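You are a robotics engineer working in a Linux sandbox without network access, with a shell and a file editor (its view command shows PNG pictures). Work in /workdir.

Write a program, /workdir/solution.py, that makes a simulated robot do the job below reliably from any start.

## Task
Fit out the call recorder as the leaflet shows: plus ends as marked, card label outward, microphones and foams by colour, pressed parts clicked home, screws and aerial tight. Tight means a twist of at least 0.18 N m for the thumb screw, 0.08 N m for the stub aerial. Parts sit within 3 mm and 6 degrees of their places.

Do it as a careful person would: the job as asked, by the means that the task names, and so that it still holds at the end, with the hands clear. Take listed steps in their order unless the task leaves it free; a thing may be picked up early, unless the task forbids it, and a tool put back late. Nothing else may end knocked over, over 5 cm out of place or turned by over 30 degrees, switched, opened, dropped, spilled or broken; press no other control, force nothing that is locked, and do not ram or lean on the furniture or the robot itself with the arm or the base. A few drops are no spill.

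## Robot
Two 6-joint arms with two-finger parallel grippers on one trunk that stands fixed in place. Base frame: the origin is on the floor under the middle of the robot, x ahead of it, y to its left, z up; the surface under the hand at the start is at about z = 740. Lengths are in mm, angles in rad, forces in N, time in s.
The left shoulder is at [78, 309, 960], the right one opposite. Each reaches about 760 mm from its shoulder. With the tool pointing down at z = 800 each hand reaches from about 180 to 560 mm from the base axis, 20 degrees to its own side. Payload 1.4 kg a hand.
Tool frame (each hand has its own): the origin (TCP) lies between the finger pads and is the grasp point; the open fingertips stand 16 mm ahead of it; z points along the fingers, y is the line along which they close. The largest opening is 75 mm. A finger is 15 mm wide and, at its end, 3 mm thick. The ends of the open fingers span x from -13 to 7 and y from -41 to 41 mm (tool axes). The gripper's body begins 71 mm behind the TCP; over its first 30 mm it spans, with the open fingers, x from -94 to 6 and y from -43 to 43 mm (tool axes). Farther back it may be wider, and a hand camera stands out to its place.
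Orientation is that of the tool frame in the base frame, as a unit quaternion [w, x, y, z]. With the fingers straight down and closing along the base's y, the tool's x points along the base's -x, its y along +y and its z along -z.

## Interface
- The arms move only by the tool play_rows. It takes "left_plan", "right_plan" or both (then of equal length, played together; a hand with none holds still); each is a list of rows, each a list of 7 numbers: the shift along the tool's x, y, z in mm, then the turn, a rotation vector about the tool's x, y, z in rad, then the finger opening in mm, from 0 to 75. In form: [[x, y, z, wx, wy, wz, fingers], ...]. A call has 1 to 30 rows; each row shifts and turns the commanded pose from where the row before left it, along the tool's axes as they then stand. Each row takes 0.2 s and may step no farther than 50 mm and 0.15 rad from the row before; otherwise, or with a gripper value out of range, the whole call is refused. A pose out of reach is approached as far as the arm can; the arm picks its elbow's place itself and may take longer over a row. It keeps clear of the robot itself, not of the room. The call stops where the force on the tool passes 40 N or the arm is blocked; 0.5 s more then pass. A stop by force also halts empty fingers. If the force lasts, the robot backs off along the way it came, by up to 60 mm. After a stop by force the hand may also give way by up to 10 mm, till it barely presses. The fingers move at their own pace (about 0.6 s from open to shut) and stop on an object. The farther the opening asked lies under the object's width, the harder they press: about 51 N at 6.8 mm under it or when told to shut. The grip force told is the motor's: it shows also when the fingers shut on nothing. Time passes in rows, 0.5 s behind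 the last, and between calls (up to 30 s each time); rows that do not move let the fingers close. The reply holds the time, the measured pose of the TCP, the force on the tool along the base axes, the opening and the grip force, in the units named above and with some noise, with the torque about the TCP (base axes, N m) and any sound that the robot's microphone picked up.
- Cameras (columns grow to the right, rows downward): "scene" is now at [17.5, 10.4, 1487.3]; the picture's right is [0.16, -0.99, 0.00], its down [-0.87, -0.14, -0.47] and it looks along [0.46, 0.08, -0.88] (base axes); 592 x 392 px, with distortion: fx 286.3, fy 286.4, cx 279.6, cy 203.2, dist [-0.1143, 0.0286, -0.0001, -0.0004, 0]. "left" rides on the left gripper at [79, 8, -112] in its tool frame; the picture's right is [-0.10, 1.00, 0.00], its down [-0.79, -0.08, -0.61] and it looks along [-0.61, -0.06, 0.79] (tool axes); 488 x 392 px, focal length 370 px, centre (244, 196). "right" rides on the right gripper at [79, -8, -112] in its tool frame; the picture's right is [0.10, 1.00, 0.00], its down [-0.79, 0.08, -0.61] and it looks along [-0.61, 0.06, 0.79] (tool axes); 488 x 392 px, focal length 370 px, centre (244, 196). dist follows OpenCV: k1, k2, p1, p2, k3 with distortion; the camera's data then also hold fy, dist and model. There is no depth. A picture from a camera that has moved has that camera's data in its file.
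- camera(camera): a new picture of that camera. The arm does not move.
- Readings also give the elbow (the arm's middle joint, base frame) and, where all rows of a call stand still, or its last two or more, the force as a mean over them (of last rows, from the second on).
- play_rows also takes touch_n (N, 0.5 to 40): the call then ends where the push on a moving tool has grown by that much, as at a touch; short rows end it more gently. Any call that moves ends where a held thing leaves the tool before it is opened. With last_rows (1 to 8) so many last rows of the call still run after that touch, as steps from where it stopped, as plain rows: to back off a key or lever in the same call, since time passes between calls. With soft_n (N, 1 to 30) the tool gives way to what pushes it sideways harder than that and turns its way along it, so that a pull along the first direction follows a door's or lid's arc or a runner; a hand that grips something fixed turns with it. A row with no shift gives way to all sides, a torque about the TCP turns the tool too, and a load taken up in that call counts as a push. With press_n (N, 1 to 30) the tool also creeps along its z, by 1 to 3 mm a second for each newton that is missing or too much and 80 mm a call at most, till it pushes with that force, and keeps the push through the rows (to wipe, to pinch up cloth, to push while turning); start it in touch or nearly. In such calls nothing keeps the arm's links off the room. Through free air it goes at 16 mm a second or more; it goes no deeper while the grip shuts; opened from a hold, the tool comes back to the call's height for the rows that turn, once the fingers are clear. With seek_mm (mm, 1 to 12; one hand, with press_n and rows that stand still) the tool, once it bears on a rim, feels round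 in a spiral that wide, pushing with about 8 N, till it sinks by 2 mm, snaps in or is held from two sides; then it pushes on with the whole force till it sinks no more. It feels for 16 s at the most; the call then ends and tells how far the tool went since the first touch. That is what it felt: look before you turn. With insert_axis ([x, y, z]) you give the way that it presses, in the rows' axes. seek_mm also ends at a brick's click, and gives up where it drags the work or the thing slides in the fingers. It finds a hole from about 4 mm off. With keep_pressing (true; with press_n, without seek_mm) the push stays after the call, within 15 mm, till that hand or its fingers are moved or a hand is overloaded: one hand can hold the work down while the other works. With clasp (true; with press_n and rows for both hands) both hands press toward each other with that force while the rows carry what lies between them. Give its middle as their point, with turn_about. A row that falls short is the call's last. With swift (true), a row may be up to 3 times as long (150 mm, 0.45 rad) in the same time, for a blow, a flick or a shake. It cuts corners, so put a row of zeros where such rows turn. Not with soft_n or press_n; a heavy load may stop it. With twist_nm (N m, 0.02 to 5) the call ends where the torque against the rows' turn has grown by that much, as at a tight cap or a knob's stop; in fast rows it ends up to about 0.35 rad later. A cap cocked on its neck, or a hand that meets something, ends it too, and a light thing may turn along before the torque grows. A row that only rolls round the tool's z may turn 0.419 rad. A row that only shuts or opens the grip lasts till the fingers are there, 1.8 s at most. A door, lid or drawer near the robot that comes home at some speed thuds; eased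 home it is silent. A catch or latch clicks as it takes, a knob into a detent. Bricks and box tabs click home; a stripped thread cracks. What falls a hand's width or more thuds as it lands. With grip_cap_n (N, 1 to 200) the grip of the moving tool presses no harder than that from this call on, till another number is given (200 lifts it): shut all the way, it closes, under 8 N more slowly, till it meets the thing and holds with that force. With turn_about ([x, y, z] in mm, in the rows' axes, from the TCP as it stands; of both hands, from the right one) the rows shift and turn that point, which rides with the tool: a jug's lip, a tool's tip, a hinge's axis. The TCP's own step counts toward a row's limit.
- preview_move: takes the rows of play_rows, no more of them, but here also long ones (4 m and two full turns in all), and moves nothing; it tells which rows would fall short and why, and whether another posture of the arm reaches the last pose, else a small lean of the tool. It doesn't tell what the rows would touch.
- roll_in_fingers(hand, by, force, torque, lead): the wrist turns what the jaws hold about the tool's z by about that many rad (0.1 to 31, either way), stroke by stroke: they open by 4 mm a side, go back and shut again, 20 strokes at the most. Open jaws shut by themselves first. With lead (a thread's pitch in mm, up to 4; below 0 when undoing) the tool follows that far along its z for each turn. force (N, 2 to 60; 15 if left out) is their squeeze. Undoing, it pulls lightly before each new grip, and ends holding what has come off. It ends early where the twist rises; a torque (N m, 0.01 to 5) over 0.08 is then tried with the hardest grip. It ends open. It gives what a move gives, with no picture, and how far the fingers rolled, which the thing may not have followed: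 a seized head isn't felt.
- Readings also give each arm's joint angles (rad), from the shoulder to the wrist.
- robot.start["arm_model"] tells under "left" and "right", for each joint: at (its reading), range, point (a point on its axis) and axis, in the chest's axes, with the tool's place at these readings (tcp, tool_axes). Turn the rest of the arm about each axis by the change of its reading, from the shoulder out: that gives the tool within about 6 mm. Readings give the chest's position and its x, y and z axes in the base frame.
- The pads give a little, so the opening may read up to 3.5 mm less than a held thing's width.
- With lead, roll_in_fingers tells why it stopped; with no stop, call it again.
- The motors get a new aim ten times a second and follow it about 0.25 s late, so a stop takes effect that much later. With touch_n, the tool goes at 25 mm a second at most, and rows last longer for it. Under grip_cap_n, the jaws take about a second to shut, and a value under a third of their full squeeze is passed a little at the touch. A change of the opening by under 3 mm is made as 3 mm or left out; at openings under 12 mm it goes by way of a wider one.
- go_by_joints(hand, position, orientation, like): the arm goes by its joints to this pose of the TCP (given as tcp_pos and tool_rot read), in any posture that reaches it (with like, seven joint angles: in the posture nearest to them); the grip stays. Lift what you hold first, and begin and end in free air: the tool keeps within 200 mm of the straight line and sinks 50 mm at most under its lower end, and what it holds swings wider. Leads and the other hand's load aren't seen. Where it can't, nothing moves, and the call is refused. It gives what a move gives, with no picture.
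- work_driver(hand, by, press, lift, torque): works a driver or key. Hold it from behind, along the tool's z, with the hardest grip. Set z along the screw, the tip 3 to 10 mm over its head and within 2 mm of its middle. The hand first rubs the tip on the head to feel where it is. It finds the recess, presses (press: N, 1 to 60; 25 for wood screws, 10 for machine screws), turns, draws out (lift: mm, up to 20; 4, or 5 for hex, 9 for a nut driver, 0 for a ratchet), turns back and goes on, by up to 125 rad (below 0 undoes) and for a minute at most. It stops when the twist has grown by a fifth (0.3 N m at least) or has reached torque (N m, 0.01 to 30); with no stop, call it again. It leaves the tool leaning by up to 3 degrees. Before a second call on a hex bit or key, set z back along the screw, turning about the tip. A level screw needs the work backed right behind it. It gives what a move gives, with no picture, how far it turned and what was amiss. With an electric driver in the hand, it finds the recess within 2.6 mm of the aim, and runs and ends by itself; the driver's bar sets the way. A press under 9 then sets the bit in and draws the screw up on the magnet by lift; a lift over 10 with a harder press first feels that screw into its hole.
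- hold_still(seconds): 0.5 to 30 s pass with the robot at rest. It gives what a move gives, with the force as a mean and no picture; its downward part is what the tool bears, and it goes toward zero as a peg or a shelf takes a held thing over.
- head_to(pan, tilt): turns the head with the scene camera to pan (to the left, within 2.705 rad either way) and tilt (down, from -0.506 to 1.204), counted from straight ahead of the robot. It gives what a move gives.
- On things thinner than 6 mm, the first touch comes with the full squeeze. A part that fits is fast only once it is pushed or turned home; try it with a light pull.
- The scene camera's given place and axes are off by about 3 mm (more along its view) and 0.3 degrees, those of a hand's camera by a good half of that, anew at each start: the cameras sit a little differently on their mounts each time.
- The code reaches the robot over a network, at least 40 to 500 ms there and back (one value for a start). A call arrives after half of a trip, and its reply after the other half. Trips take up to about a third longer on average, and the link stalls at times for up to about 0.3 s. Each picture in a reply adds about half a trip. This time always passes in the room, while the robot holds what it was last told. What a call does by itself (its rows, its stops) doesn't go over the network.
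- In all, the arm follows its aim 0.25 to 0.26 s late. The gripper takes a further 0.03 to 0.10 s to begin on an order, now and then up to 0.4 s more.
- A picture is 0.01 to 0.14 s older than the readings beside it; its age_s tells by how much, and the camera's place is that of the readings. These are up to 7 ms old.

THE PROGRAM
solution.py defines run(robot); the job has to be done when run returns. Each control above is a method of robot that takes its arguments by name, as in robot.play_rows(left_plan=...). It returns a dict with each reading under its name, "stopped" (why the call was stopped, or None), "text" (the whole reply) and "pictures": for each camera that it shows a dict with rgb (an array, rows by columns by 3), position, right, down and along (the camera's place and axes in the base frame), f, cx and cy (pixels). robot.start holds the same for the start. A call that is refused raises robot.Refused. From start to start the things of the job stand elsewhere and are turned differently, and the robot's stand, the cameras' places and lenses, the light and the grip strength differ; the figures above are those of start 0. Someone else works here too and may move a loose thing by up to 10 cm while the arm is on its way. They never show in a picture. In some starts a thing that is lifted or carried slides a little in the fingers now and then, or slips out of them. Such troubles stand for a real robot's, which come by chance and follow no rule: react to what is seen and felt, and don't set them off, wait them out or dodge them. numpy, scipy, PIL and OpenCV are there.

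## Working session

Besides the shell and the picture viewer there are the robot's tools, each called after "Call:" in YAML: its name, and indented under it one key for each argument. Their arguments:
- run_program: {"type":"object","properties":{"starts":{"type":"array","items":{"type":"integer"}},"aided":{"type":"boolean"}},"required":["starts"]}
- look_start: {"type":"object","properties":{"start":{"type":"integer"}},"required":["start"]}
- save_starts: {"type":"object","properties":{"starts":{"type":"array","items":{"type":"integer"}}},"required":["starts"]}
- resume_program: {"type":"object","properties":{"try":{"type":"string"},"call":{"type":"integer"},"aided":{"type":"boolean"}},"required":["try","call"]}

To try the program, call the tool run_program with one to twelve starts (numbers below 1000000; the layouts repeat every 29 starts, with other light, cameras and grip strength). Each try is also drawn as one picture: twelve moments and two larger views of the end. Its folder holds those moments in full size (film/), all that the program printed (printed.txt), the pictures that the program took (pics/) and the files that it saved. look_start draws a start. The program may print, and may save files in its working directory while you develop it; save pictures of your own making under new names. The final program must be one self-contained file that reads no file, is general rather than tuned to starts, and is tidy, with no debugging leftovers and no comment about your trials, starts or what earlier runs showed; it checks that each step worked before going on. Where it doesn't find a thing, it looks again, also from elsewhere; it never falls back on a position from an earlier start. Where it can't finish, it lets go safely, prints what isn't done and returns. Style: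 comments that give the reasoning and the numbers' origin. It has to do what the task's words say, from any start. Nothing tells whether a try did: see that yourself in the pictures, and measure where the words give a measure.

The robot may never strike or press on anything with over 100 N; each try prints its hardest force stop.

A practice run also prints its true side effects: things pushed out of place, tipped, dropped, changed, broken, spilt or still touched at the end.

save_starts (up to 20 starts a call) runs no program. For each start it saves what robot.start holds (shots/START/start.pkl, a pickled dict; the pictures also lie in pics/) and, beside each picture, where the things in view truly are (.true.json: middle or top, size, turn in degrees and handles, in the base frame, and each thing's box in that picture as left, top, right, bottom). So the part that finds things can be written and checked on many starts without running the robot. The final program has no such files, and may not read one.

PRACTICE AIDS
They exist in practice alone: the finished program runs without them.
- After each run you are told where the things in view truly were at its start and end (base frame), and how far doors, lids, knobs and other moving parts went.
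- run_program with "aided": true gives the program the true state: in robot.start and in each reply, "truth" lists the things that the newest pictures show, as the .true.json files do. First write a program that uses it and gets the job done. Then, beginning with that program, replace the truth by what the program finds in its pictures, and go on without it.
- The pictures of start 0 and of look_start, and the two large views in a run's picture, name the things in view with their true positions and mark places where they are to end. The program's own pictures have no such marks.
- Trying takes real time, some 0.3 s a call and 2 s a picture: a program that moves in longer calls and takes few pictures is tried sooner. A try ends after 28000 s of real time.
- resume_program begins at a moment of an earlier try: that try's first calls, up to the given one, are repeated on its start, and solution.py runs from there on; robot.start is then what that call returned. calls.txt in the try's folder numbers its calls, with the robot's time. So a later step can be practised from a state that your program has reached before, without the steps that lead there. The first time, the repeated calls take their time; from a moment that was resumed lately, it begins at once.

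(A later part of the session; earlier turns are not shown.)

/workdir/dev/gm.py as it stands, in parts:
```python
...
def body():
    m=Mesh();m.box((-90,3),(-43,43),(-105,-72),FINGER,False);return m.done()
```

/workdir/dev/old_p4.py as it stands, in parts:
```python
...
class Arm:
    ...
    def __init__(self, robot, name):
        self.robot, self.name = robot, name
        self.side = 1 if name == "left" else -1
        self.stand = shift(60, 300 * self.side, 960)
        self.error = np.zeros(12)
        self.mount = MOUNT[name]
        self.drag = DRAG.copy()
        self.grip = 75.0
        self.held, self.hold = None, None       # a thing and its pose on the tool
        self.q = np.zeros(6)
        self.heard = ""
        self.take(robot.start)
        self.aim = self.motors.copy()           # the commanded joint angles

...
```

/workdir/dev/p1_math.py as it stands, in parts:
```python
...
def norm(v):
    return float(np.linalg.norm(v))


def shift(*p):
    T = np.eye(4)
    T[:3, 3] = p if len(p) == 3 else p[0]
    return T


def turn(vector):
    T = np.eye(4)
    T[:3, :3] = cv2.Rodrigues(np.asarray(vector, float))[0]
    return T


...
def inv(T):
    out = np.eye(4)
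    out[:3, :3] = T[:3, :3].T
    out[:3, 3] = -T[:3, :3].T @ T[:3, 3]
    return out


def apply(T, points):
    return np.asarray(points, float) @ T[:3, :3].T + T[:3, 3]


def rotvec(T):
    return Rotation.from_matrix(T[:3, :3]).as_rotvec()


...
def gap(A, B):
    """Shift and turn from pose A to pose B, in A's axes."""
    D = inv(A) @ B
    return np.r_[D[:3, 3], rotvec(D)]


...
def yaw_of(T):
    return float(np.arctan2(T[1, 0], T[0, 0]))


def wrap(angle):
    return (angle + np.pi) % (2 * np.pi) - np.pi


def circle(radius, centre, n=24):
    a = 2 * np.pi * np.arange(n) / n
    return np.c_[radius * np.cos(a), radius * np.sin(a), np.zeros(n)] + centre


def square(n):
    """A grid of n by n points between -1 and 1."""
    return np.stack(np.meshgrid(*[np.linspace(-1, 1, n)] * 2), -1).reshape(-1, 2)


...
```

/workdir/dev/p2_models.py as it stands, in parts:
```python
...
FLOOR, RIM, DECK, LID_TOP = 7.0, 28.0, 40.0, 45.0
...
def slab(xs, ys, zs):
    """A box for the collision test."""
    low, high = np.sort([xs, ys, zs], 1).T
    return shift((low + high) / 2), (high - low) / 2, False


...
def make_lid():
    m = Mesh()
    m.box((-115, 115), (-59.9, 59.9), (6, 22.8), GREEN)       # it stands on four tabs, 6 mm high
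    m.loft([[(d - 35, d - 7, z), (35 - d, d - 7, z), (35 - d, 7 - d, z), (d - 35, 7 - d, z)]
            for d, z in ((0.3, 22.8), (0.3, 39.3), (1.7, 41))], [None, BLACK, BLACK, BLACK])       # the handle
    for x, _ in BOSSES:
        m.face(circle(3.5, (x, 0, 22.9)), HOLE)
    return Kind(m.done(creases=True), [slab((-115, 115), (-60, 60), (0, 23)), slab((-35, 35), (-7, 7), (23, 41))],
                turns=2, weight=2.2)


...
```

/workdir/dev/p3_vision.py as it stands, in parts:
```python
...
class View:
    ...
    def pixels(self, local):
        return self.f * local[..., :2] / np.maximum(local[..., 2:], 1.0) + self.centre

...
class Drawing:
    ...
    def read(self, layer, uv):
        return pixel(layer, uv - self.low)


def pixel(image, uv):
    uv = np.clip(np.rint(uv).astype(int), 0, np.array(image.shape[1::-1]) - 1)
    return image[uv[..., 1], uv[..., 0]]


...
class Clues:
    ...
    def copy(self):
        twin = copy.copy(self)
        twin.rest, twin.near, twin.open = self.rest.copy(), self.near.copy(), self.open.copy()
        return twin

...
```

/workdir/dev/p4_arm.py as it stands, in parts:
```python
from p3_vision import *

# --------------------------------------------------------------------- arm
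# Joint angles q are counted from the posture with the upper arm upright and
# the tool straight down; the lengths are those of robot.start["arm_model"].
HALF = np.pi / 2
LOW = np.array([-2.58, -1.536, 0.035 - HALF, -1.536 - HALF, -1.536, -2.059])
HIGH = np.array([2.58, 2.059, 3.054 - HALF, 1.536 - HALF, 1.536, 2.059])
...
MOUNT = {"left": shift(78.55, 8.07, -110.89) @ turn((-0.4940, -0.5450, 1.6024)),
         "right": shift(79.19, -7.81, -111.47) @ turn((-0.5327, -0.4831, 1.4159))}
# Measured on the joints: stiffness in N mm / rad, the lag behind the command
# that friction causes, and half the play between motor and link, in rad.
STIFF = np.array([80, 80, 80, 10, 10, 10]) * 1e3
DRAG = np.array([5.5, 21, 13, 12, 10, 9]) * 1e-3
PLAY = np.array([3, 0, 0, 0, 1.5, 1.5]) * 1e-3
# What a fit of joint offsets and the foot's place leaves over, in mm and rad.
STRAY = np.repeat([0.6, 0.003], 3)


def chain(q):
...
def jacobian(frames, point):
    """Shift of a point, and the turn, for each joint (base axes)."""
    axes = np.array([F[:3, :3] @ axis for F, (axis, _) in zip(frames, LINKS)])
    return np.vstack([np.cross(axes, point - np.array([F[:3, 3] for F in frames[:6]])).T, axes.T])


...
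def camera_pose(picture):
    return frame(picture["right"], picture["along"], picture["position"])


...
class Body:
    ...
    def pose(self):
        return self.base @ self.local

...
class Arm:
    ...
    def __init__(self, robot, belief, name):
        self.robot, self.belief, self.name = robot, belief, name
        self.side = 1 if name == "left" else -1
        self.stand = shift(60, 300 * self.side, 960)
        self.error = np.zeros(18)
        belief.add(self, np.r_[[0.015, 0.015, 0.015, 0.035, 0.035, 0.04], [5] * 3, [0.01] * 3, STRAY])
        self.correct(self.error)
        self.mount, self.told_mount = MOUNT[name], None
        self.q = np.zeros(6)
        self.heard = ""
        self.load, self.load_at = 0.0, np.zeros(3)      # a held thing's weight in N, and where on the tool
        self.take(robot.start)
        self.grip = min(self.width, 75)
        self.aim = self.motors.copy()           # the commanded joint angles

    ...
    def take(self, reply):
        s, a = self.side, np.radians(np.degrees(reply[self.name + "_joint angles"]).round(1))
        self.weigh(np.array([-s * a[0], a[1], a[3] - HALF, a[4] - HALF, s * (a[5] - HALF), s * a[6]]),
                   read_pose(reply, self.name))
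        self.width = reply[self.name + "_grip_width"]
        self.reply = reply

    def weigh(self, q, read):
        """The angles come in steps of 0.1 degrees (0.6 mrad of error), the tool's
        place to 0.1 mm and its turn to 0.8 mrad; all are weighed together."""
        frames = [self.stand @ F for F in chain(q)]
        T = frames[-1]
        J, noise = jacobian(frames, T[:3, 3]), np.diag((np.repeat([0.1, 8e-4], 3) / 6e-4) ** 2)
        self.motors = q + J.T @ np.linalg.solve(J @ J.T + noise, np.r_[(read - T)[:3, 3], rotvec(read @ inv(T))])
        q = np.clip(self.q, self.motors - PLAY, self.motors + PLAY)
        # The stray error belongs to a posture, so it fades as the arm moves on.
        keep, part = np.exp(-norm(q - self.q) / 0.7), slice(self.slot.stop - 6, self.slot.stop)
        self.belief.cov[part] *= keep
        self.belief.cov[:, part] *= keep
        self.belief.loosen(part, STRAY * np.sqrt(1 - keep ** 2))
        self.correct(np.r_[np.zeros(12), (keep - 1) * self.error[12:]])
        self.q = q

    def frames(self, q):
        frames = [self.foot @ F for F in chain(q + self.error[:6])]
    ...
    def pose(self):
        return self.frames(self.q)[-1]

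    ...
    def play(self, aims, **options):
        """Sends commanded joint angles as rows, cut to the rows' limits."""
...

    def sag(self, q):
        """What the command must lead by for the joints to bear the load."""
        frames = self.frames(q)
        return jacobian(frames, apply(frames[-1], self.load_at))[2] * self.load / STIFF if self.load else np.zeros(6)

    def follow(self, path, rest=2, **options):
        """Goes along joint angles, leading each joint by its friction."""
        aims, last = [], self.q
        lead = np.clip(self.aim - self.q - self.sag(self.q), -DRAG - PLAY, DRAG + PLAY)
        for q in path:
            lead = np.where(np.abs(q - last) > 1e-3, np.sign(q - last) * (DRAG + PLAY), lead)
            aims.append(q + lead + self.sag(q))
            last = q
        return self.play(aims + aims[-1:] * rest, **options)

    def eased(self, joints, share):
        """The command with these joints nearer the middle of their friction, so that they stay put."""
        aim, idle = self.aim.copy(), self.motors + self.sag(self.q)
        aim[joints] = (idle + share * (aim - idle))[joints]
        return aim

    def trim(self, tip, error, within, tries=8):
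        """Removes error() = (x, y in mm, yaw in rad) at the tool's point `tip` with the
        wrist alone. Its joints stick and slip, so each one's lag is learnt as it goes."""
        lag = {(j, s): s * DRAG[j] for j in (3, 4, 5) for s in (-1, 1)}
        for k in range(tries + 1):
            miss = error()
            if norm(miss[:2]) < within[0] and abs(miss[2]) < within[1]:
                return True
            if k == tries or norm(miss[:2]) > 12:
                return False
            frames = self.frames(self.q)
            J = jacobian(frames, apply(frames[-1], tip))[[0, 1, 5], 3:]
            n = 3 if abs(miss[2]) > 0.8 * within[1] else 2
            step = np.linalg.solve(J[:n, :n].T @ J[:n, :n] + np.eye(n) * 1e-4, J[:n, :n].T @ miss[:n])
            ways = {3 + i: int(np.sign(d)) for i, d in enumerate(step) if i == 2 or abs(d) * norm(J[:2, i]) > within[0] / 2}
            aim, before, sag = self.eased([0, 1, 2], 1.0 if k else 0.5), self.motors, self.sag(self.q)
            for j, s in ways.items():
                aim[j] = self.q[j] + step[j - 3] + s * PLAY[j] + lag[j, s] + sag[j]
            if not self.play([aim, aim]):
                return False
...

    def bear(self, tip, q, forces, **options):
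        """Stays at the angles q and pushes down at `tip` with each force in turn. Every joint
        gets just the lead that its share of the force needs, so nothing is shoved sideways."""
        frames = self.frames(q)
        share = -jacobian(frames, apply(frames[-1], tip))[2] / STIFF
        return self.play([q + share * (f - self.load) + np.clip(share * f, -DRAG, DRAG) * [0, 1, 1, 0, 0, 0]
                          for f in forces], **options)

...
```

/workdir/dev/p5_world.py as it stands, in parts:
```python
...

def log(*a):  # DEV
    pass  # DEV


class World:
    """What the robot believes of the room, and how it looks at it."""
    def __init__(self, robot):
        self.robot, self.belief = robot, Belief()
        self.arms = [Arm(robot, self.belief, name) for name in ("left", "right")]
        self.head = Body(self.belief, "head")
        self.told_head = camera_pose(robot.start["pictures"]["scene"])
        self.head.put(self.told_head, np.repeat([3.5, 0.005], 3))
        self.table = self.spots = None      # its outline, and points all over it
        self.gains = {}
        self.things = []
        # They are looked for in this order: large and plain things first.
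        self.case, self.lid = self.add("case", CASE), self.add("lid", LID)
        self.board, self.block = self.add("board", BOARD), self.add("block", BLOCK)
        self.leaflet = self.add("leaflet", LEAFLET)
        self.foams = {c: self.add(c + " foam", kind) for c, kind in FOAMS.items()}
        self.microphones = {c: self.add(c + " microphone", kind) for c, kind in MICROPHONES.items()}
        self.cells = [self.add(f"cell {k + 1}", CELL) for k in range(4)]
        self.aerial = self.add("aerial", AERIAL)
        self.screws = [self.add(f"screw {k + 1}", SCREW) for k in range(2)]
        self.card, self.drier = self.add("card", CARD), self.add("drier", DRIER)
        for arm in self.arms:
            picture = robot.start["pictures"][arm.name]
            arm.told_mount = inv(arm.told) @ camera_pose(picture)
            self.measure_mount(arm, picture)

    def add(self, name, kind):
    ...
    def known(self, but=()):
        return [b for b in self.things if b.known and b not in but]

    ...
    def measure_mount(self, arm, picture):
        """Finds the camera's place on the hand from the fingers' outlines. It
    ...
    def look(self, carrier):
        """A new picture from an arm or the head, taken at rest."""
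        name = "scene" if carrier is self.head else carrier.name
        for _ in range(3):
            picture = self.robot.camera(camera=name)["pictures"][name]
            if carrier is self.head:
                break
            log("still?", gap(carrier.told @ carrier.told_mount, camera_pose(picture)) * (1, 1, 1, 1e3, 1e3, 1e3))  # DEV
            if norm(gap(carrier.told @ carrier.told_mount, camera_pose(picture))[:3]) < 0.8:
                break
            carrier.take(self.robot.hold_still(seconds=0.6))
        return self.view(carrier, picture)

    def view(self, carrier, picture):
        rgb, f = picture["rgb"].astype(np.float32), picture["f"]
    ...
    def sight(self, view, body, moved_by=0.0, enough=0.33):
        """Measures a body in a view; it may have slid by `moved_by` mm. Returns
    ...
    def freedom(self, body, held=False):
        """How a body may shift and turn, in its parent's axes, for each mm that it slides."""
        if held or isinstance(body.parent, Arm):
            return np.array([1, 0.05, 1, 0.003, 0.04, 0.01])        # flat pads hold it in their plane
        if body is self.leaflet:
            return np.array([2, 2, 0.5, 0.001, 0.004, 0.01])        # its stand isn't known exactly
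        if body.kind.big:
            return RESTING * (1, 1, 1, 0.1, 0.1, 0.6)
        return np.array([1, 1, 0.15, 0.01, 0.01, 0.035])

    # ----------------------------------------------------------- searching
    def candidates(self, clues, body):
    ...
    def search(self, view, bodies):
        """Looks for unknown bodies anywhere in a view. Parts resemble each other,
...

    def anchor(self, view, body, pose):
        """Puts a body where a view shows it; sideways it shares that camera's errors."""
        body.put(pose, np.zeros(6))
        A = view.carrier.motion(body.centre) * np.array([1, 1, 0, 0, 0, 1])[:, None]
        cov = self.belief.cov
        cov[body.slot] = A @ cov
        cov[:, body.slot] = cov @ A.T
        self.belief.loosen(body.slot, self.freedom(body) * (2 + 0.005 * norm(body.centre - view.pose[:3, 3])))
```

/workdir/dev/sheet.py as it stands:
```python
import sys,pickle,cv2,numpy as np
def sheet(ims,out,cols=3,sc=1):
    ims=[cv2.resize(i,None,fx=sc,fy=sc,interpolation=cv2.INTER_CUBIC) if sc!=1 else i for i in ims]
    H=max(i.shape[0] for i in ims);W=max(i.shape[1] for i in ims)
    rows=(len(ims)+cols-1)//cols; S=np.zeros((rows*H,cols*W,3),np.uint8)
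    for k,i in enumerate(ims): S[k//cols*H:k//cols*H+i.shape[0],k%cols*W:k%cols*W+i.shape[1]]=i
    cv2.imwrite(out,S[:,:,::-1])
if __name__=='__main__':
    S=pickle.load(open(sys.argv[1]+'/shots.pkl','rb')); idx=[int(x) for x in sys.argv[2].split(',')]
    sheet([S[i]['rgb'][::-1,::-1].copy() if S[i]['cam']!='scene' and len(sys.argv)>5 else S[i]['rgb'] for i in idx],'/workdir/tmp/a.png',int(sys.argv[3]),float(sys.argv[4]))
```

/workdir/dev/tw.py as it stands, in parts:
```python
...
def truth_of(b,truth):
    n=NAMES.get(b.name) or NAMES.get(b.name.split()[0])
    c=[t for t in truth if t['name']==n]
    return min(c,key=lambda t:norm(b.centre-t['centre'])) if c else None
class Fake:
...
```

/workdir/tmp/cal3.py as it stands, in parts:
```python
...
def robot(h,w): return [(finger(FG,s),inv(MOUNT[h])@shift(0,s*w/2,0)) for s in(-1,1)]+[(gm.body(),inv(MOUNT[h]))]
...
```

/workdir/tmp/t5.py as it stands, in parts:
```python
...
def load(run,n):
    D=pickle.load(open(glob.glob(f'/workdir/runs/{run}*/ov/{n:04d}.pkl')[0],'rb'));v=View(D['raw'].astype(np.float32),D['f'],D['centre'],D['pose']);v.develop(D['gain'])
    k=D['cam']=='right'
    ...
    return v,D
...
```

View /workdir/tmp/a.png

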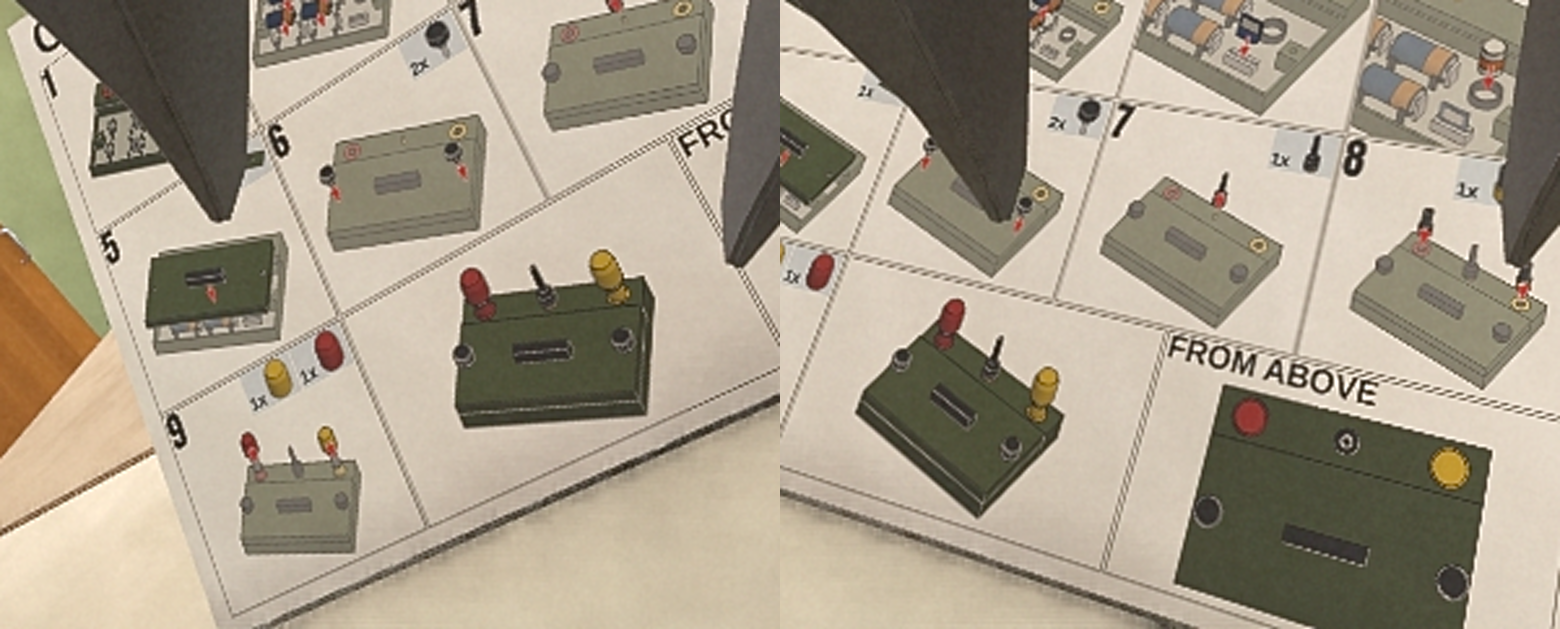

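```bash
cd /workdir; cat tmp/t4.py; cd dev; time python ../tmp/t4.py 2>&1 | tail -40 | cut -c1-260
```

```text
import sys; sys.path.insert(0,'/workdir/dev')
from tw import *
from p6_plan import *
TR=pickle.load(open('/workdir/tmp/truth9.pkl','rb'))
for s in list(map(int,sys.argv[1:])) or TR:
    w=World(Fake(pickle.load(open(f'/workdir/shots/{s%29}/start.pkl','rb'))));p=Planner(w);line=f'{s}';t=time.time()
    for b in w.things:
        if b.name in TR[s][1]: b.put(TR[s][1][b.name],np.zeros(6))
    for b in w.known():
        if b.kind in GRIPS:
            k=p.takes(b);line+=f' {b.name[:1]+b.name[-2:]}:{len(k)}/{min([x.cost for x in k.values()],default=0):.1f}' if k else f' [{b.name} NONE]'
    print(line,round(time.time()-t))
29 cse:1/3.5 [lid NONE] ram:10/1.1 yam:10/1.1 rne:6/3.3 yne:26/1.5 c 1:38/1.3 c 2:26/1.3 c 3:31/1.3 c 4:32/1.3 aal:16/1.4 s 1:31/1.4 s 2:31/1.4 crd:14/1.1 der:2/1.7 7
32 cse:20/1.3 lid:2/3.6 ram:11/1.1 yam:10/1.1 rne:7/4.1 yne:33/1.5 c 1:3/4.3 c 2:30/1.3 c 3:36/1.3 c 4:41/1.3 aal:16/1.5 s 1:31/1.5 s 2:27/1.4 crd:14/1.1 der:14/1.1 7
34 cse:1/3.4 [lid NONE] ram:11/1.2 yam:10/1.2 [red microphone NONE] yne:1/4.0 c 1:30/1.3 c 2:43/1.3 c 3:28/1.4 c 4:33/1.4 aal:16/1.4 s 1:18/1.2 [screw 2 NONE] crd:8/1.2 der:10/1.1 6
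36 cse:74/1.1 [lid NONE] ram:12/1.2 yam:10/1.2 rne:1/6.0 yne:1/7.2 c 1:18/1.4 c 2:16/1.3 c 3:2/3.9 c 4:12/1.3 aal:16/1.5 s 1:30/1.4 s 2:20/1.4 crd:8/1.2 der:6/1.3 6
38 cse:85/1.1 lid:4/3.6 ram:14/1.2 yam:10/1.2 rne:3/5.7 yne:30/1.5 c 1:19/2.7 c 2:26/1.6 [cell 3 NONE] c 4:9/2.0 aal:16/1.5 s 1:30/1.4 s 2:25/1.4 crd:6/1.1 der:11/1.1 6
41 cse:71/1.2 lid:2/3.6 ram:8/1.1 yam:8/1.1 rne:8/2.5 yne:20/1.7 c 1:30/1.3 [cell 2 NONE] c 3:35/1.3 c 4:36/1.3 aal:16/1.4 s 1:16/1.2 s 2:18/1.2 crd:13/1.1 der:20/1.1 6
43 cse:18/2.7 lid:2/3.6 ram:10/1.1 yam:9/1.1 rne:24/1.7 yne:7/3.0 c 1:41/1.3 c 2:27/1.3 c 3:37/1.3 c 4:21/1.3 aal:16/1.4 s 1:25/1.4 s 2:20/1.4 crd:14/1.1 der:13/1.2 7
46 cse:70/1.1 lid:2/3.6 ram:8/1.1 yam:9/1.1 rne:4/3.3 yne:11/4.1 [cell 1 NONE] c 2:3/2.5 c 3:12/1.4 c 4:29/1.3 aal:16/1.6 s 1:16/2.0 s 2:8/1.4 crd:10/1.2 der:20/1.1 6
49 cse:55/1.3 [lid NONE] ram:11/1.1 yam:10/1.1 rne:5/3.5 yne:30/1.5 c 1:19/2.6 c 2:30/1.3 c 3:16/2.0 c 4:30/1.3 aal:16/1.4 s 1:39/1.4 s 2:19/1.4 crd:10/1.2 der:2/1.5 6
52 cse:72/1.3 lid:2/1.4 ram:10/1.1 yam:9/1.1 rne:8/2.7 yne:7/3.2 c 1:29/1.3 c 2:40/1.3 c 3:29/1.3 c 4:7/3.7 aal:16/1.4 s 1:22/1.4 s 2:24/1.4 crd:12/1.1 der:4/1.7 6
54 cse:94/1.1 lid:2/3.7 ram:7/1.1 yam:8/1.1 rne:3/2.9 yne:8/2.4 c 1:7/2.0 c 2:1/4.2 c 3:7/2.0 [cell 4 NONE] aal:16/1.4 s 1:14/1.2 s 2:18/1.2 crd:12/1.1 der:20/1.1 5
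56 cse:31/1.3 lid:2/1.4 ram:14/1.1 yam:10/1.1 rne:12/1.5 yne:10/1.7 c 1:25/1.4 c 2:12/1.3 c 3:37/1.3 c 4:11/1.4 aal:16/1.4 s 1:16/1.2 s 2:25/1.6 crd:14/1.1 der:19/1.1 7
real	1m18.312s
user	1m18.255s
sys	0m0.170s
```

```bash
cd /workdir; cat > tmp/t7.py <<'E'
import json,numpy as np
for s in range(29):
    T=json.load(open(f'/workdir/shots/{s}/pics/000_scene.true.json'))
    T=T if isinstance(T,list) else T.get('things') or list(T.values())[0]
    line=f'{s}'
    for t in T:
        c=np.array(t.get('centre') or t.get('middle') or t.get('top'));d=[np.hypot(c[0]-60,c[1]-y) for y in(300,-300)];k=int(np.argmin(d))
        if min(d)>615 and 'leaf' not in t['name']:
            az=np.degrees(np.arctan2(c[1]-(300,-300)[k],c[0]-60))
            line+=f" | {t['name'].split()[-1]} {min(d):.0f} az{az:.0f} yaw{t.get('yaw')}"
    print(line)
E
python tmp/t7.py; python -c "
import json;print(json.dumps(json.load(open('/workdir/shots/5/pics/000_scene.true.json')))[:400])"
```

```text
0 | case 684 az24 yaw86.0 | lid 659 az7 yaw-74.0
1 | lid 642 az-14 yaw98.0 | cell 621 az27 yaw174.0
2 | canister 652 az20 yaw-109.0
3 | case 625 az27 yaw-2.0 | lid 629 az5 yaw-86.0 | cell 636 az-17 yaw109.0
4 | canister 649 az-17 yaw39.0 | lid 659 az-3 yaw90.0
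5 | case 678 az-21 yaw28.0 | lid 720 az5 yaw-179.0 | microphone 683 az15 yaw-79.0
6 | lid 739 az17 yaw161.0 | cell 633 az5 yaw77.0
7 | lid 690 az9 yaw-120.0 | cell 621 az-24 yaw154.0 | microphone 624 az24 yaw-84.0
8 | lid 661 az14 yaw-96.0
9 | cell 706 az-19 yaw55.0
10 | canister 644 az-11 yaw28.0 | lid 705 az18 yaw-177.0
11 | lid 632 az-4 yaw-81.0
12 | lid 623 az-13 yaw-101.0 | cell 646 az17 yaw-124.0
13 | lid 642 az-5 yaw32.0
14
15 | lid 630 az5 yaw-106.0
16 | lid 685 az-15 yaw99.0 | cell 619 az-0 yaw-150.0
17 | lid 636 az-12 yaw92.0 | cell 708 az23 yaw110.0 | cell 628 az4 yaw-15.0
18 | lid 725 az14 yaw22.0 | cell 670 az-13 yaw90.0
19
20 | canister 650 az7 yaw105.0 | lid 666 az-6 yaw85.0
21 | lid 667 az-6 yaw-82.0
22 | canister 674 az15 yaw-141.0 | lid 648 az-9 yaw-109.0 | cell 679 az20 yaw-171.0
23 | lid 640 az-3 yaw-4.0 | cell 619 az26 yaw94.0
24 | lid 648 az-6 yaw-74.0 | cell 655 az-23 yaw-39.0
25 | lid 644 az9 yaw-80.0 | cell 660 az-19 yaw-95.0 | cell 722 az23 yaw162.0 | microphone 627 az-7 yaw-57.0
26 | lid 632 az-2 yaw89.0 | cell 616 az21 yaw-173.0
27 | case 618 az-27 yaw174.0 | lid 638 az-2 yaw-174.0
28 | lid 747 az7 yaw104.0
{"time_s": 0.0, "things": [{"name": "recorder case", "centre": [694.0, 59.0, 764.0], "size": [230.0, 162.0, 49.0], "yaw": 28.0, "tilt": 0, "foot_top_z": [740.0, 789.0], "box": [208, 112, 279, 175]}, {"name": "drier canister", "centre": [475.0, 329.0, 755.0], "size": [19.0, 19.0, 30.0], "yaw": -108.0, "tilt": 0, "foot_top_z": [740.0, 770.0], "box": [158, 195, 167, 204]}, {"name": "recorder lid", "c
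```

```bash
cd /workdir; cat > tmp/t8.py <<'E'
import sys; sys.path.insert(0,'/workdir/dev')
from tw import *
TR=pickle.load(open('/workdir/tmp/truth9.pkl','rb'))
ims=[]
for s,names in ((34,['red microphone','screw 2']),(38,['cell 3']),(41,['cell 2']),(46,['cell 1']),(54,['cell 4']),(36,['red microphone']),(43,['red microphone']),(49,['lid'])):
    w=World(Fake(pickle.load(open(f'/workdir/shots/{s%29}/start.pkl','rb'))))
    for b in w.things:
        if b.name in TR[s][1]: b.put(TR[s][1][b.name],np.zeros(6))
    im=np.full((400,620,3),255,np.uint8);P=lambda p:(int(310-p[1]*.48),int(440-p[0]*.48))
    for b in w.known():
        pts=apply(b.pose,b.kind.mesh.points);h=cv2.convexHull(np.array([P(p) for p in pts]))
        cv2.polylines(im,[h],True,(255,0,0) if b.name in names else (0,0,0),1)
        if b.name in names: print(s,b.name,b.centre,b.pose[:3,2],[round(norm((b.centre-a.foot[:3,3])[:2])) for a in w.arms])
    for y in (300,-300): cv2.circle(im,P((60,y)),int(680*.48),(0,150,255),1)
    cv2.putText(im,str(s),(4,22),0,.8,(0,0,0),2);ims.append(im)
sheet(ims,'/workdir/tmp/a.png',3,.8)
E
python tmp/t8.py
```

```text
34 red microphone [ 719. -120.  750.] [ 0.96 -0.28 -0.07] [781, 683]
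34 screw 2 [ 473. -362.  752.] [-0.8  0.6  0. ] [780, 418]
38 cell 3 [728.  70. 753.] [0.57 0.82 0.  ] [706, 764]
41 cell 2 [ 678. -111.  753.] [-0.56 -0.83  0.  ] [742, 646]
46 cell 1 [713. -27. 753.] [-0.34  0.94  0.  ] [730, 708]
54 cell 4 [723. -14. 753.] [-0.95  0.33  0.  ] [734, 722]
36 red microphone [631. -48. 750.] [ 0.93 -0.37 -0.07] [669, 624]
43 red microphone [ 580. -296.  750.] [ 0.47 -0.88 -0.07] [791, 520]
49 lid [722.97 233.06 760.5 ] [-0. -0.  1.] [666, 851]
```

View /workdir/tmp/a.png

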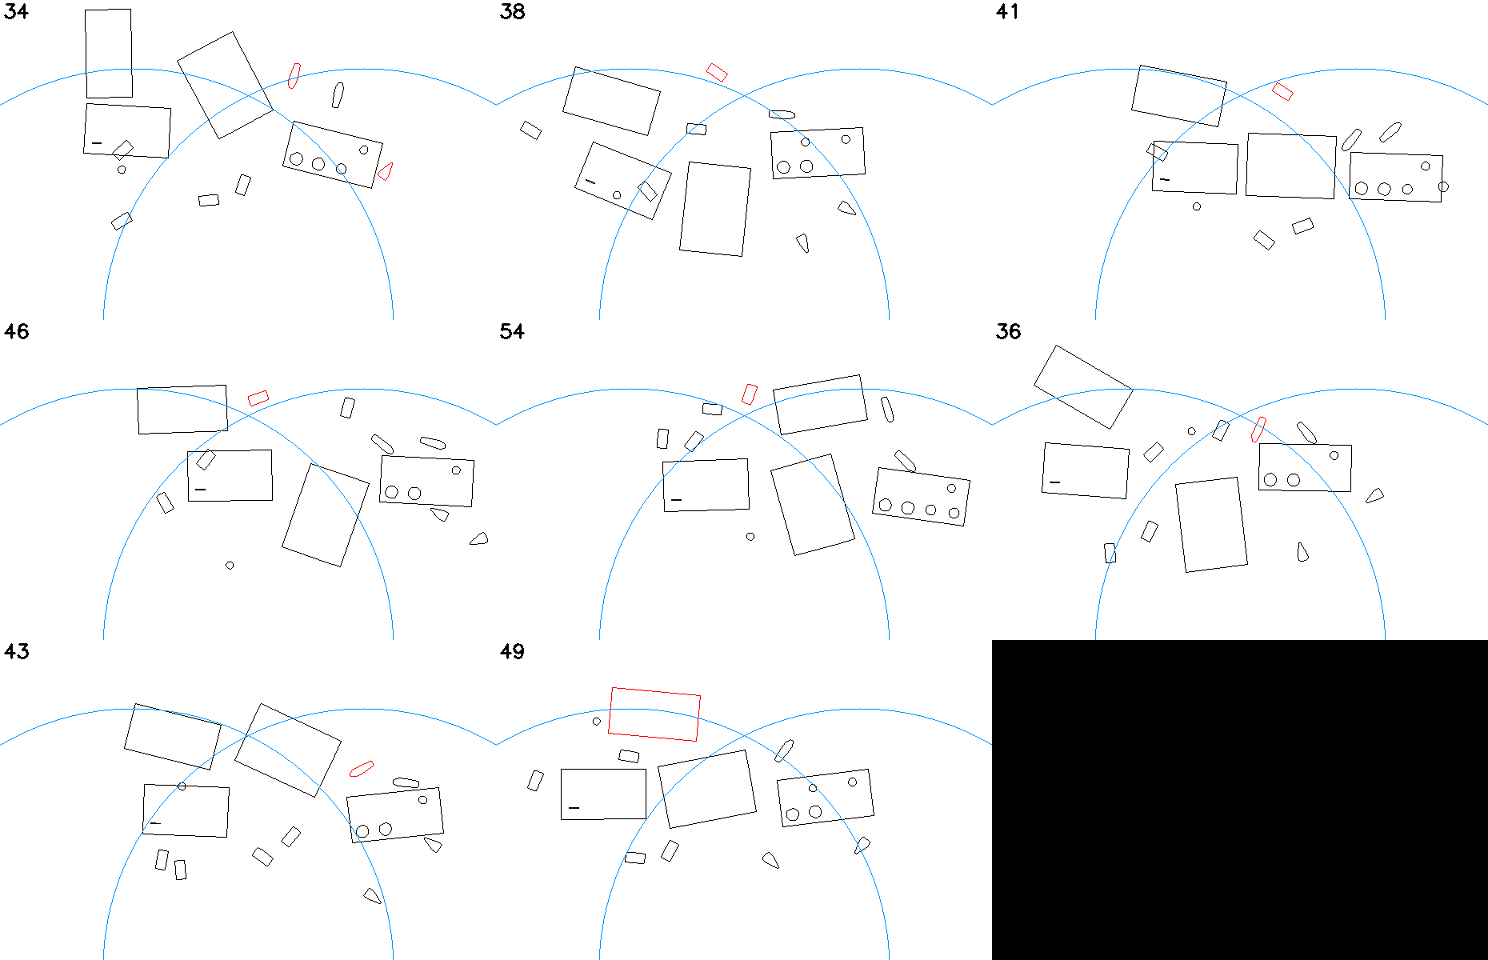

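```bash
cd /workdir; cat > tmp/t9.py <<'E'
import sys; sys.path.insert(0,'/workdir/dev')
from tw import *
import json
ims=[]
for s in (5,6,7,10,16,18,28,20,22):
    T=json.load(open(f'/workdir/shots/{s}/pics/000_scene.true.json'))['things']
    im=np.full((400,620,3),255,np.uint8);P=lambda p:(int(310-p[1]*.48),int(440-p[0]*.48))
    for t in T:
        pts=apply(shift(t['centre'])@turn(np.radians(t['yaw'])*Z),np.c_[square(2)*np.array(t['size'][:2])/2,np.zeros(4)])
        cv2.polylines(im,[cv2.convexHull(np.array([P(p) for p in pts]))],True,(255,0,0) if 'lid' in t['name'] else (0,150,0) if 'case' in t['name'] else (0,0,0),1)
    for y in (300,-300): cv2.circle(im,P((60,y)),int(700*.48),(0,150,255),1)
    cv2.putText(im,str(s),(4,22),0,.8,(0,0,0),2);ims.append(im)
sheet(ims,'/workdir/tmp/a.png',3,.7)
E
python tmp/t9.py
```

```text
(no output)
```

View /workdir/tmp/a.png

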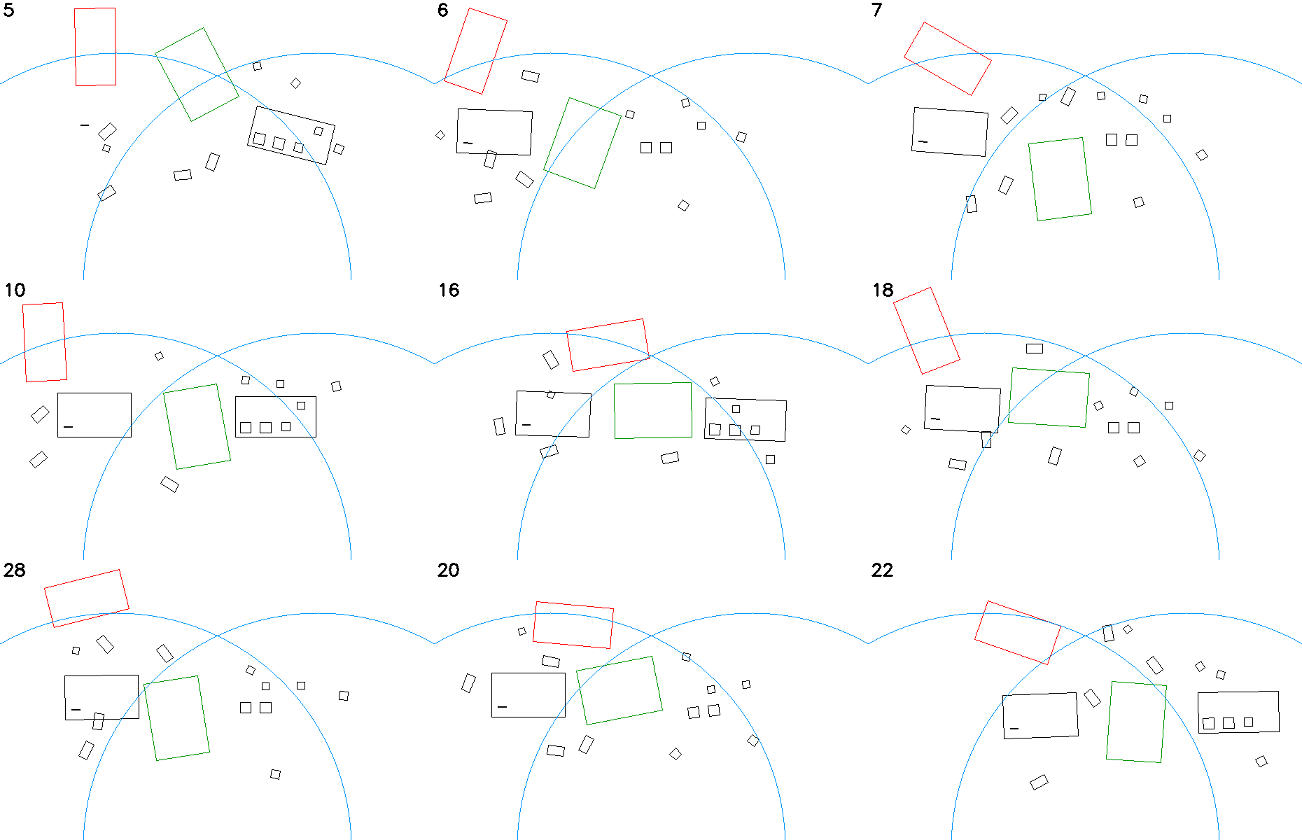

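```bash
cd /workdir
cat > tmp/t10.py <<'E'
import sys; sys.path.insert(0,'/workdir/dev')
from tw import *
ims=[];seen={}
for p in sorted(glob.glob('/workdir/runs/01[34]*/ov/*.pkl')):
    D=pickle.load(open(p,'rb'))
    if 'lid' not in D['things']: continue
    key=(p.split('/')[3],D['cam']=='head')
    g=np.stack(np.meshgrid(np.arange(-115,115,1.),np.arange(60,-60,-1.)),-1);P=np.dstack([g,np.full(g.shape[:2],22.8)])
    L=apply(inv(D['pose'])@D['things']['lid'],P);uv=(L[...,:2]/L[...,2:]*D['f']+D['centre']).astype(np.float32)
    if (uv<0).any() or (uv>np.array(D['raw'].shape[1::-1])).any() or (L[...,2]<0).any() or key in seen: continue
    seen[key]=1
    ims.append(np.clip(cv2.remap(D['raw'],uv[...,0],uv[...,1],cv2.INTER_LINEAR)*D['gain'],0,255).astype(np.uint8))
sheet(ims,'/workdir/tmp/a.png',4,1.5)
E
python tmp/t10.py; grep -E " turn |stroke|shut" runs/014_start43/printed.txt | cut -c1-190 | sed -n '50,64p'; grep -E " turn " runs/014_start4[35]/printed.txt | awk -F'[][]' '{print $8}' | awk '{printf "%s ",$3}'
```

```text
0.04 0.08 0.01 0.01 0.0 0.02 0.03 0.05 0.03 0.04 0.05 0.05 0.04 0.03 0.04 0.02 0.06 0.05 0.03 0.06 0.01 0.04 0.01 0.02 0.04 0.03 0.01 0.01 0.2 0.28 0.02 0.04 0.08 0.06 0.05 0.07 0.01 0.01 0.05 0.01 0.05 0.08 0.06 0.06 0.03 0.05 0.03 0.01 0.03 0.05 0.0 0.05 0.03 0.01 0.04 0.05 0.08 0.07 0.2 0.25 
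```

View /workdir/tmp/a.png

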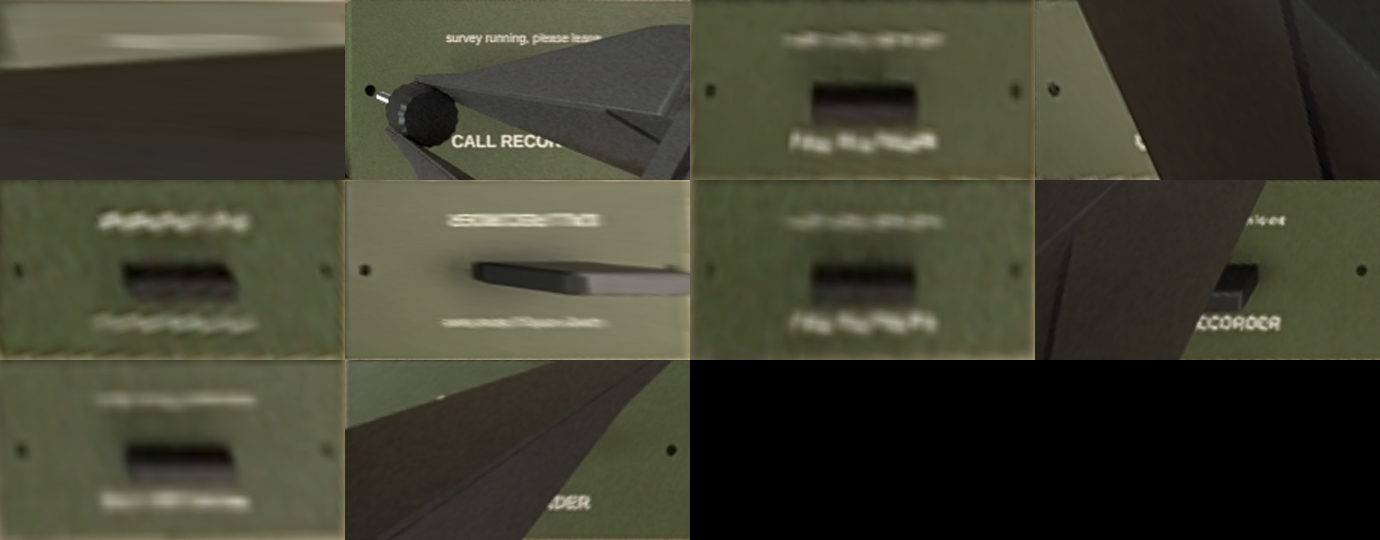

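```bash
cd /workdir/dev; mkdir -p ../tmp/old6; cp p*.py ../tmp/old6/; python - <<'E'
import re
s=open('p4_arm.py').read()
def rep(a,b):
    global s
    assert s.count(a)==1,(s.count(a),a)
    s=s.replace(a,b)
rep('''# Measured on the joints: stiffness in N mm / rad, the lag behind the command
# that friction causes, and half the play between motor and link, in rad.
STIFF = np.array([80, 80, 80, 10, 10, 10]) * 1e3
DRAG = np.array([5.5, 21, 13, 12, 10, 9]) * 1e-3
''','''# Measured on the joints: stiffness in N mm / rad; the lag behind the command that
# friction causes, its scatter, and half the play between motor and link, in rad.
STIFF = np.array([80, 80, 80, 10, 10, 10]) * 1e3
DRAG = np.array([5.5, 19, 14, 12, 12, 10]) * 1e-3
SCATTER = np.array([2.2, 5, 5, 4, 3.5, 3.5]) * 1e-3
''')
rep('''STRAY = np.repeat([0.6, 0.003], 3)
''','''STRAY = np.repeat([0.6, 0.003], 3)
JOINT_SETS = [np.flatnonzero([k >> j & 1 for j in range(6)]) for k in range(1, 64)]
''')
rep('''        self.heard = ""
''','''        self.drag, self.bias = DRAG.copy(), np.zeros(6)     # each joint's lag is learnt: bias +- drag
        self.heard = ""
''')
rep('''        # The stray error belongs to a posture, so it fades as the arm moves on.
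''','''        # The stray error and the bias belong to a posture, so they fade as the arm moves on.
''')
rep('''        self.q = q

    def frames''','''        self.q, self.bias = q, self.bias * keep

    def frames''')
a=s.index('    def sag(self, q):');b=s.index('    def bear(self')
s=s[:a]+'''    def sag(self, q):
        """What the command must lead by, friction aside, for the joints to bear the load."""
        frames = self.frames(q)
        return self.bias + jacobian(frames, apply(frames[-1], self.load_at))[2] * self.load / STIFF

    def follow(self, path, rest=2, **options):
        """Goes along joint angles, leading each joint by its friction."""
        aims, last, full = [], self.q, self.drag + PLAY
        lead = np.clip(self.aim - self.q - self.sag(self.q), -full, full)
        for q in path:
            lead = np.where(np.abs(q - last) > 1e-3, np.sign(q - last) * full, lead)
            aims.append(q + lead + self.sag(q))
            last = q
        return self.play(aims + aims[-1:] * rest, **options)

    def step(self, joints, moves):
        """Moves these joints alone. The others are eased toward the middle of their friction, which holds them."""
        sag = self.sag(self.q)
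        aim = self.motors + sag + np.clip(self.aim - self.motors - sag, -0.4 * self.drag, 0.4 * self.drag)
        aim[joints] = (self.q + sag)[joints] + moves + np.sign(moves) * (self.drag + PLAY)[joints]
        return self.play([aim] * 3)

    def trim(self, tip, goal, within, tries=8):
        """Brings the tool's point `tip` to where it is at the pose goal(), within so much
        (sideways, in height, in tilt, in yaw). The joints stick and slip, so each try moves
        only those that will do and scatter least. Returns the last miss in units of `within`."""
        scale = np.array(within, float)[[0, 0, 1, 2, 2, 3]]

        def size(e):
            return max(norm(e[:2]), abs(e[2]), norm(e[3:5]), abs(e[5]))

        for k in range(tries + 1):
            frames, G = self.frames(self.q), goal()
            point = apply(frames[-1], tip)
            miss = np.r_[apply(G, tip) - point, rotvec(G @ inv(frames[-1]))] / scale
            log("   trim", miss * scale * (1, 1, 1, 1e3, 1e3, 1e3), self.bias * 1e3)  # DEV
            if size(miss) < 1 or k == tries:
                break
            J, options = jacobian(frames, point) / scale[:, None], []
            for joints in JOINT_SETS:
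                moves = np.linalg.lstsq(J[:, joints], miss, rcond=None)[0]
                rest = size(miss - J[:, joints] @ moves)
                options.append((30 * max(rest - 0.8, 0) + rest + norm(J[:, joints] * SCATTER[joints]) + 5 * norm(moves), joints, moves))
            _, joints, moves = min(options, key=lambda o: o[0])
            log("     move", joints + 1, moves * 1e3)  # DEV
            before, ways = self.motors, np.sign(moves)
            if np.abs(moves).max() > 0.15 or not self.step(joints, moves):
                break
            late = (self.aim - self.motors - self.sag(self.q))[joints] - ways * self.drag[joints]
            late = np.clip(late + 4e-3 * ways * (np.abs(self.motors - before)[joints] < 1e-3), -0.01, 0.01)
            self.bias[joints] += 0.35 * late
            self.drag[joints] = np.clip(self.drag[joints] + 0.12 * ways * late, 0.6 * DRAG[joints], 1.5 * DRAG[joints])
        return size(miss)

    def arc(self, tip):
        """Where the point `tip` goes, and the shoulder's turn, for each mm that the shoulder alone lowers it."""
        frames = self.frames(self.q)
        way = jacobian(frames, apply(frames[-1], tip))[:3, 1]
        return way / -way[2], 1 / -way[2]

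    def dip(self, tip, depth):
        """Lowers the hand by the shoulder alone, which keeps the other joints where they were trimmed."""
        return self.step([1], depth * self.arc(tip)[1])

'''+s[b:]
rep('''        return self.play([q + share * (f - self.load) + np.clip(share * f, -DRAG, DRAG) * [0, 1, 1, 0, 0, 0]
                          for f in forces], **options)''','''        return self.play([q + self.sag(q) + share * f + np.clip(share * f, -DRAG, DRAG) * [0, 1, 1, 0, 0, 0] for f in forces])''')
rep('def bear(self, tip, q, forces, **options):','def bear(self, tip, q, forces):')
rep('''from p3_vision import *
''','''from p3_vision import *


def log(*a):  # DEV
    pass  # DEV

''')
open('p4_arm.py','w').write(s)

s=open('p5_world.py').read()
rep('''

def log(*a):  # DEV
    pass  # DEV
''','')
a=s.index('        name = "scene" if carrier');b=s.index('        return self.view(carrier, picture)')
s=s[:a]+'''        if carrier is self.head:
            return self.view(carrier, self.robot.camera(camera="scene")["pictures"]["scene"])
        for _ in range(3):      # the joints creep on for about a second
            before, picture = carrier.told, self.robot.camera(camera=carrier.name)["pictures"][carrier.name]
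            carrier.take(self.robot.hold_still(seconds=0.5))
            log("still?", gap(before, carrier.told) * (1, 1, 1, 1e3, 1e3, 1e3))  # DEV
            if norm(gap(before, carrier.told)[:3]) < 0.5:
                break
'''+s[b:]
rep('''            picture = robot.start["pictures"][arm.name]
            arm.told_mount = inv(arm.told) @ camera_pose(picture)
            self.measure_mount(arm, picture)
''','''            self.measure_mount(arm, robot.start["pictures"][arm.name])
''')
rep('''            if body.kind.big:
                self.sight(view, body, enough=0.25)
            clues''','''            if body.kind.big:
                self.sight(view, body, enough=0.25)
            if body is self.lid:
                self.read_lid(view)
            clues''')
rep('''    def anchor(self''','''    def read_lid(self, view):
        """Only its lettering tells the lid's sides apart. The bold line is on its -y side."""
        strips = [np.c_[square(25) * (45, 12) + (0, y), np.full(625, LID_TOP - RIM + 6)] for y in (-34, 34)]
        ink = [pixel(view.rgb.sum(-1), view.pixels(apply(inv(view.pose) @ self.lid.pose, s))).std() for s in strips]
        log("ink", ink)  # DEV
        if ink[1] > ink[0]:
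            self.lid.local = self.lid.local @ turn(np.pi * Z)

    def anchor(self''')
open('p5_world.py','w').write(s)
s=open('p4_arm.py').read()
rep('self.mount, self.told_mount = MOUNT[name], None','self.mount = MOUNT[name]')
open('p4_arm.py','w').write(s)
s=open('p2_models.py').read()
rep('''slab((-35, 35), (-7, 7), (23, 41))],
                turns=2, weight=2.2)''','''slab((-35, 35), (-7, 7), (23, 41))], weight=2.2)''')
open('p2_models.py','w').write(s)
E
cat > ../tmp/t11.py <<'E'
import sys; sys.path.insert(0,'/workdir/dev')
from tw import *
import p5_world,json
out=[]
p5_world.log=lambda *a: out.append(a)
for s in range(29):
    S=pickle.load(open(f'/workdir/shots/{s}/start.pkl','rb'));w=World(Fake(S));out.clear()
    T=json.load(open(f'/workdir/shots/{s}/pics/000_scene.true.json'))['things']
    v=w.view(w.head,S['pictures']['scene']);w.search(v,[w.case,w.lid]);t=truth_of(w.lid,T)
    if t and w.lid.known: print(s,round(np.degrees(wrap(yaw_of(w.lid.pose)-np.radians(t['yaw'])))),np.round(out[0][1]),end=' | ')
E
python ../tmp/t11.py
```

```text
0 0 [82. 90.] | 1 0 [ 72. 111.] | 4 0 [64. 86.] | 12 9 [29. 73.] | 13 0 [105.  75.] | 14 0 [114.  68.] | 16 -180 [103. 100.] | 17 1 [ 73. 106.] | 18 0 [81. 97.] | 19 0 [103.  63.] | 20 0 [101.  76.] | 21 0 [61. 99.] | 22 0 [116.  77.] | 23 0 [ 71. 119.] | 24 0 [ 66. 107.] | 25 1 [105.  78.] | 26 179 [10.  8.] | 28 0 [60. 84.] | 
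```

```bash
cd /workdir/dev; python - <<'E'
s=open('p5_world.py').read()
a=s.index('        strips = [np.c_[square(25)');b=s.index('        log("ink"')
s=s[:a]+'''        ink = []
        for y in (-34, 34):
            strip = apply(inv(view.pose) @ self.lid.pose, np.c_[square(40) * (70, 16) + (0, y), np.full(1600, 23)])
            grey = pixel(view.rgb.sum(-1), view.pixels(strip))
            ink.append(np.maximum(grey - np.median(grey), 0).mean())
'''+s[b:]
open('p5_world.py','w').write(s)
E
python ../tmp/t11.py
```

```text
0 0 [27. 36.] | 1 0 [25. 44.] | 4 0 [24. 36.] | 12 9 [15. 20.] | 13 0 [40. 27.] | 14 0 [40. 24.] | 16 0 [30. 41.] | 17 1 [24. 41.] | 18 0 [29. 33.] | 19 0 [38. 22.] | 20 0 [41. 26.] | 21 0 [25. 42.] | 22 0 [41. 29.] | 23 0 [21. 38.] | 24 0 [29. 40.] | 25 1 [38. 27.] | 26 179 [5. 3.] | 28 0 [20. 40.] | 
```

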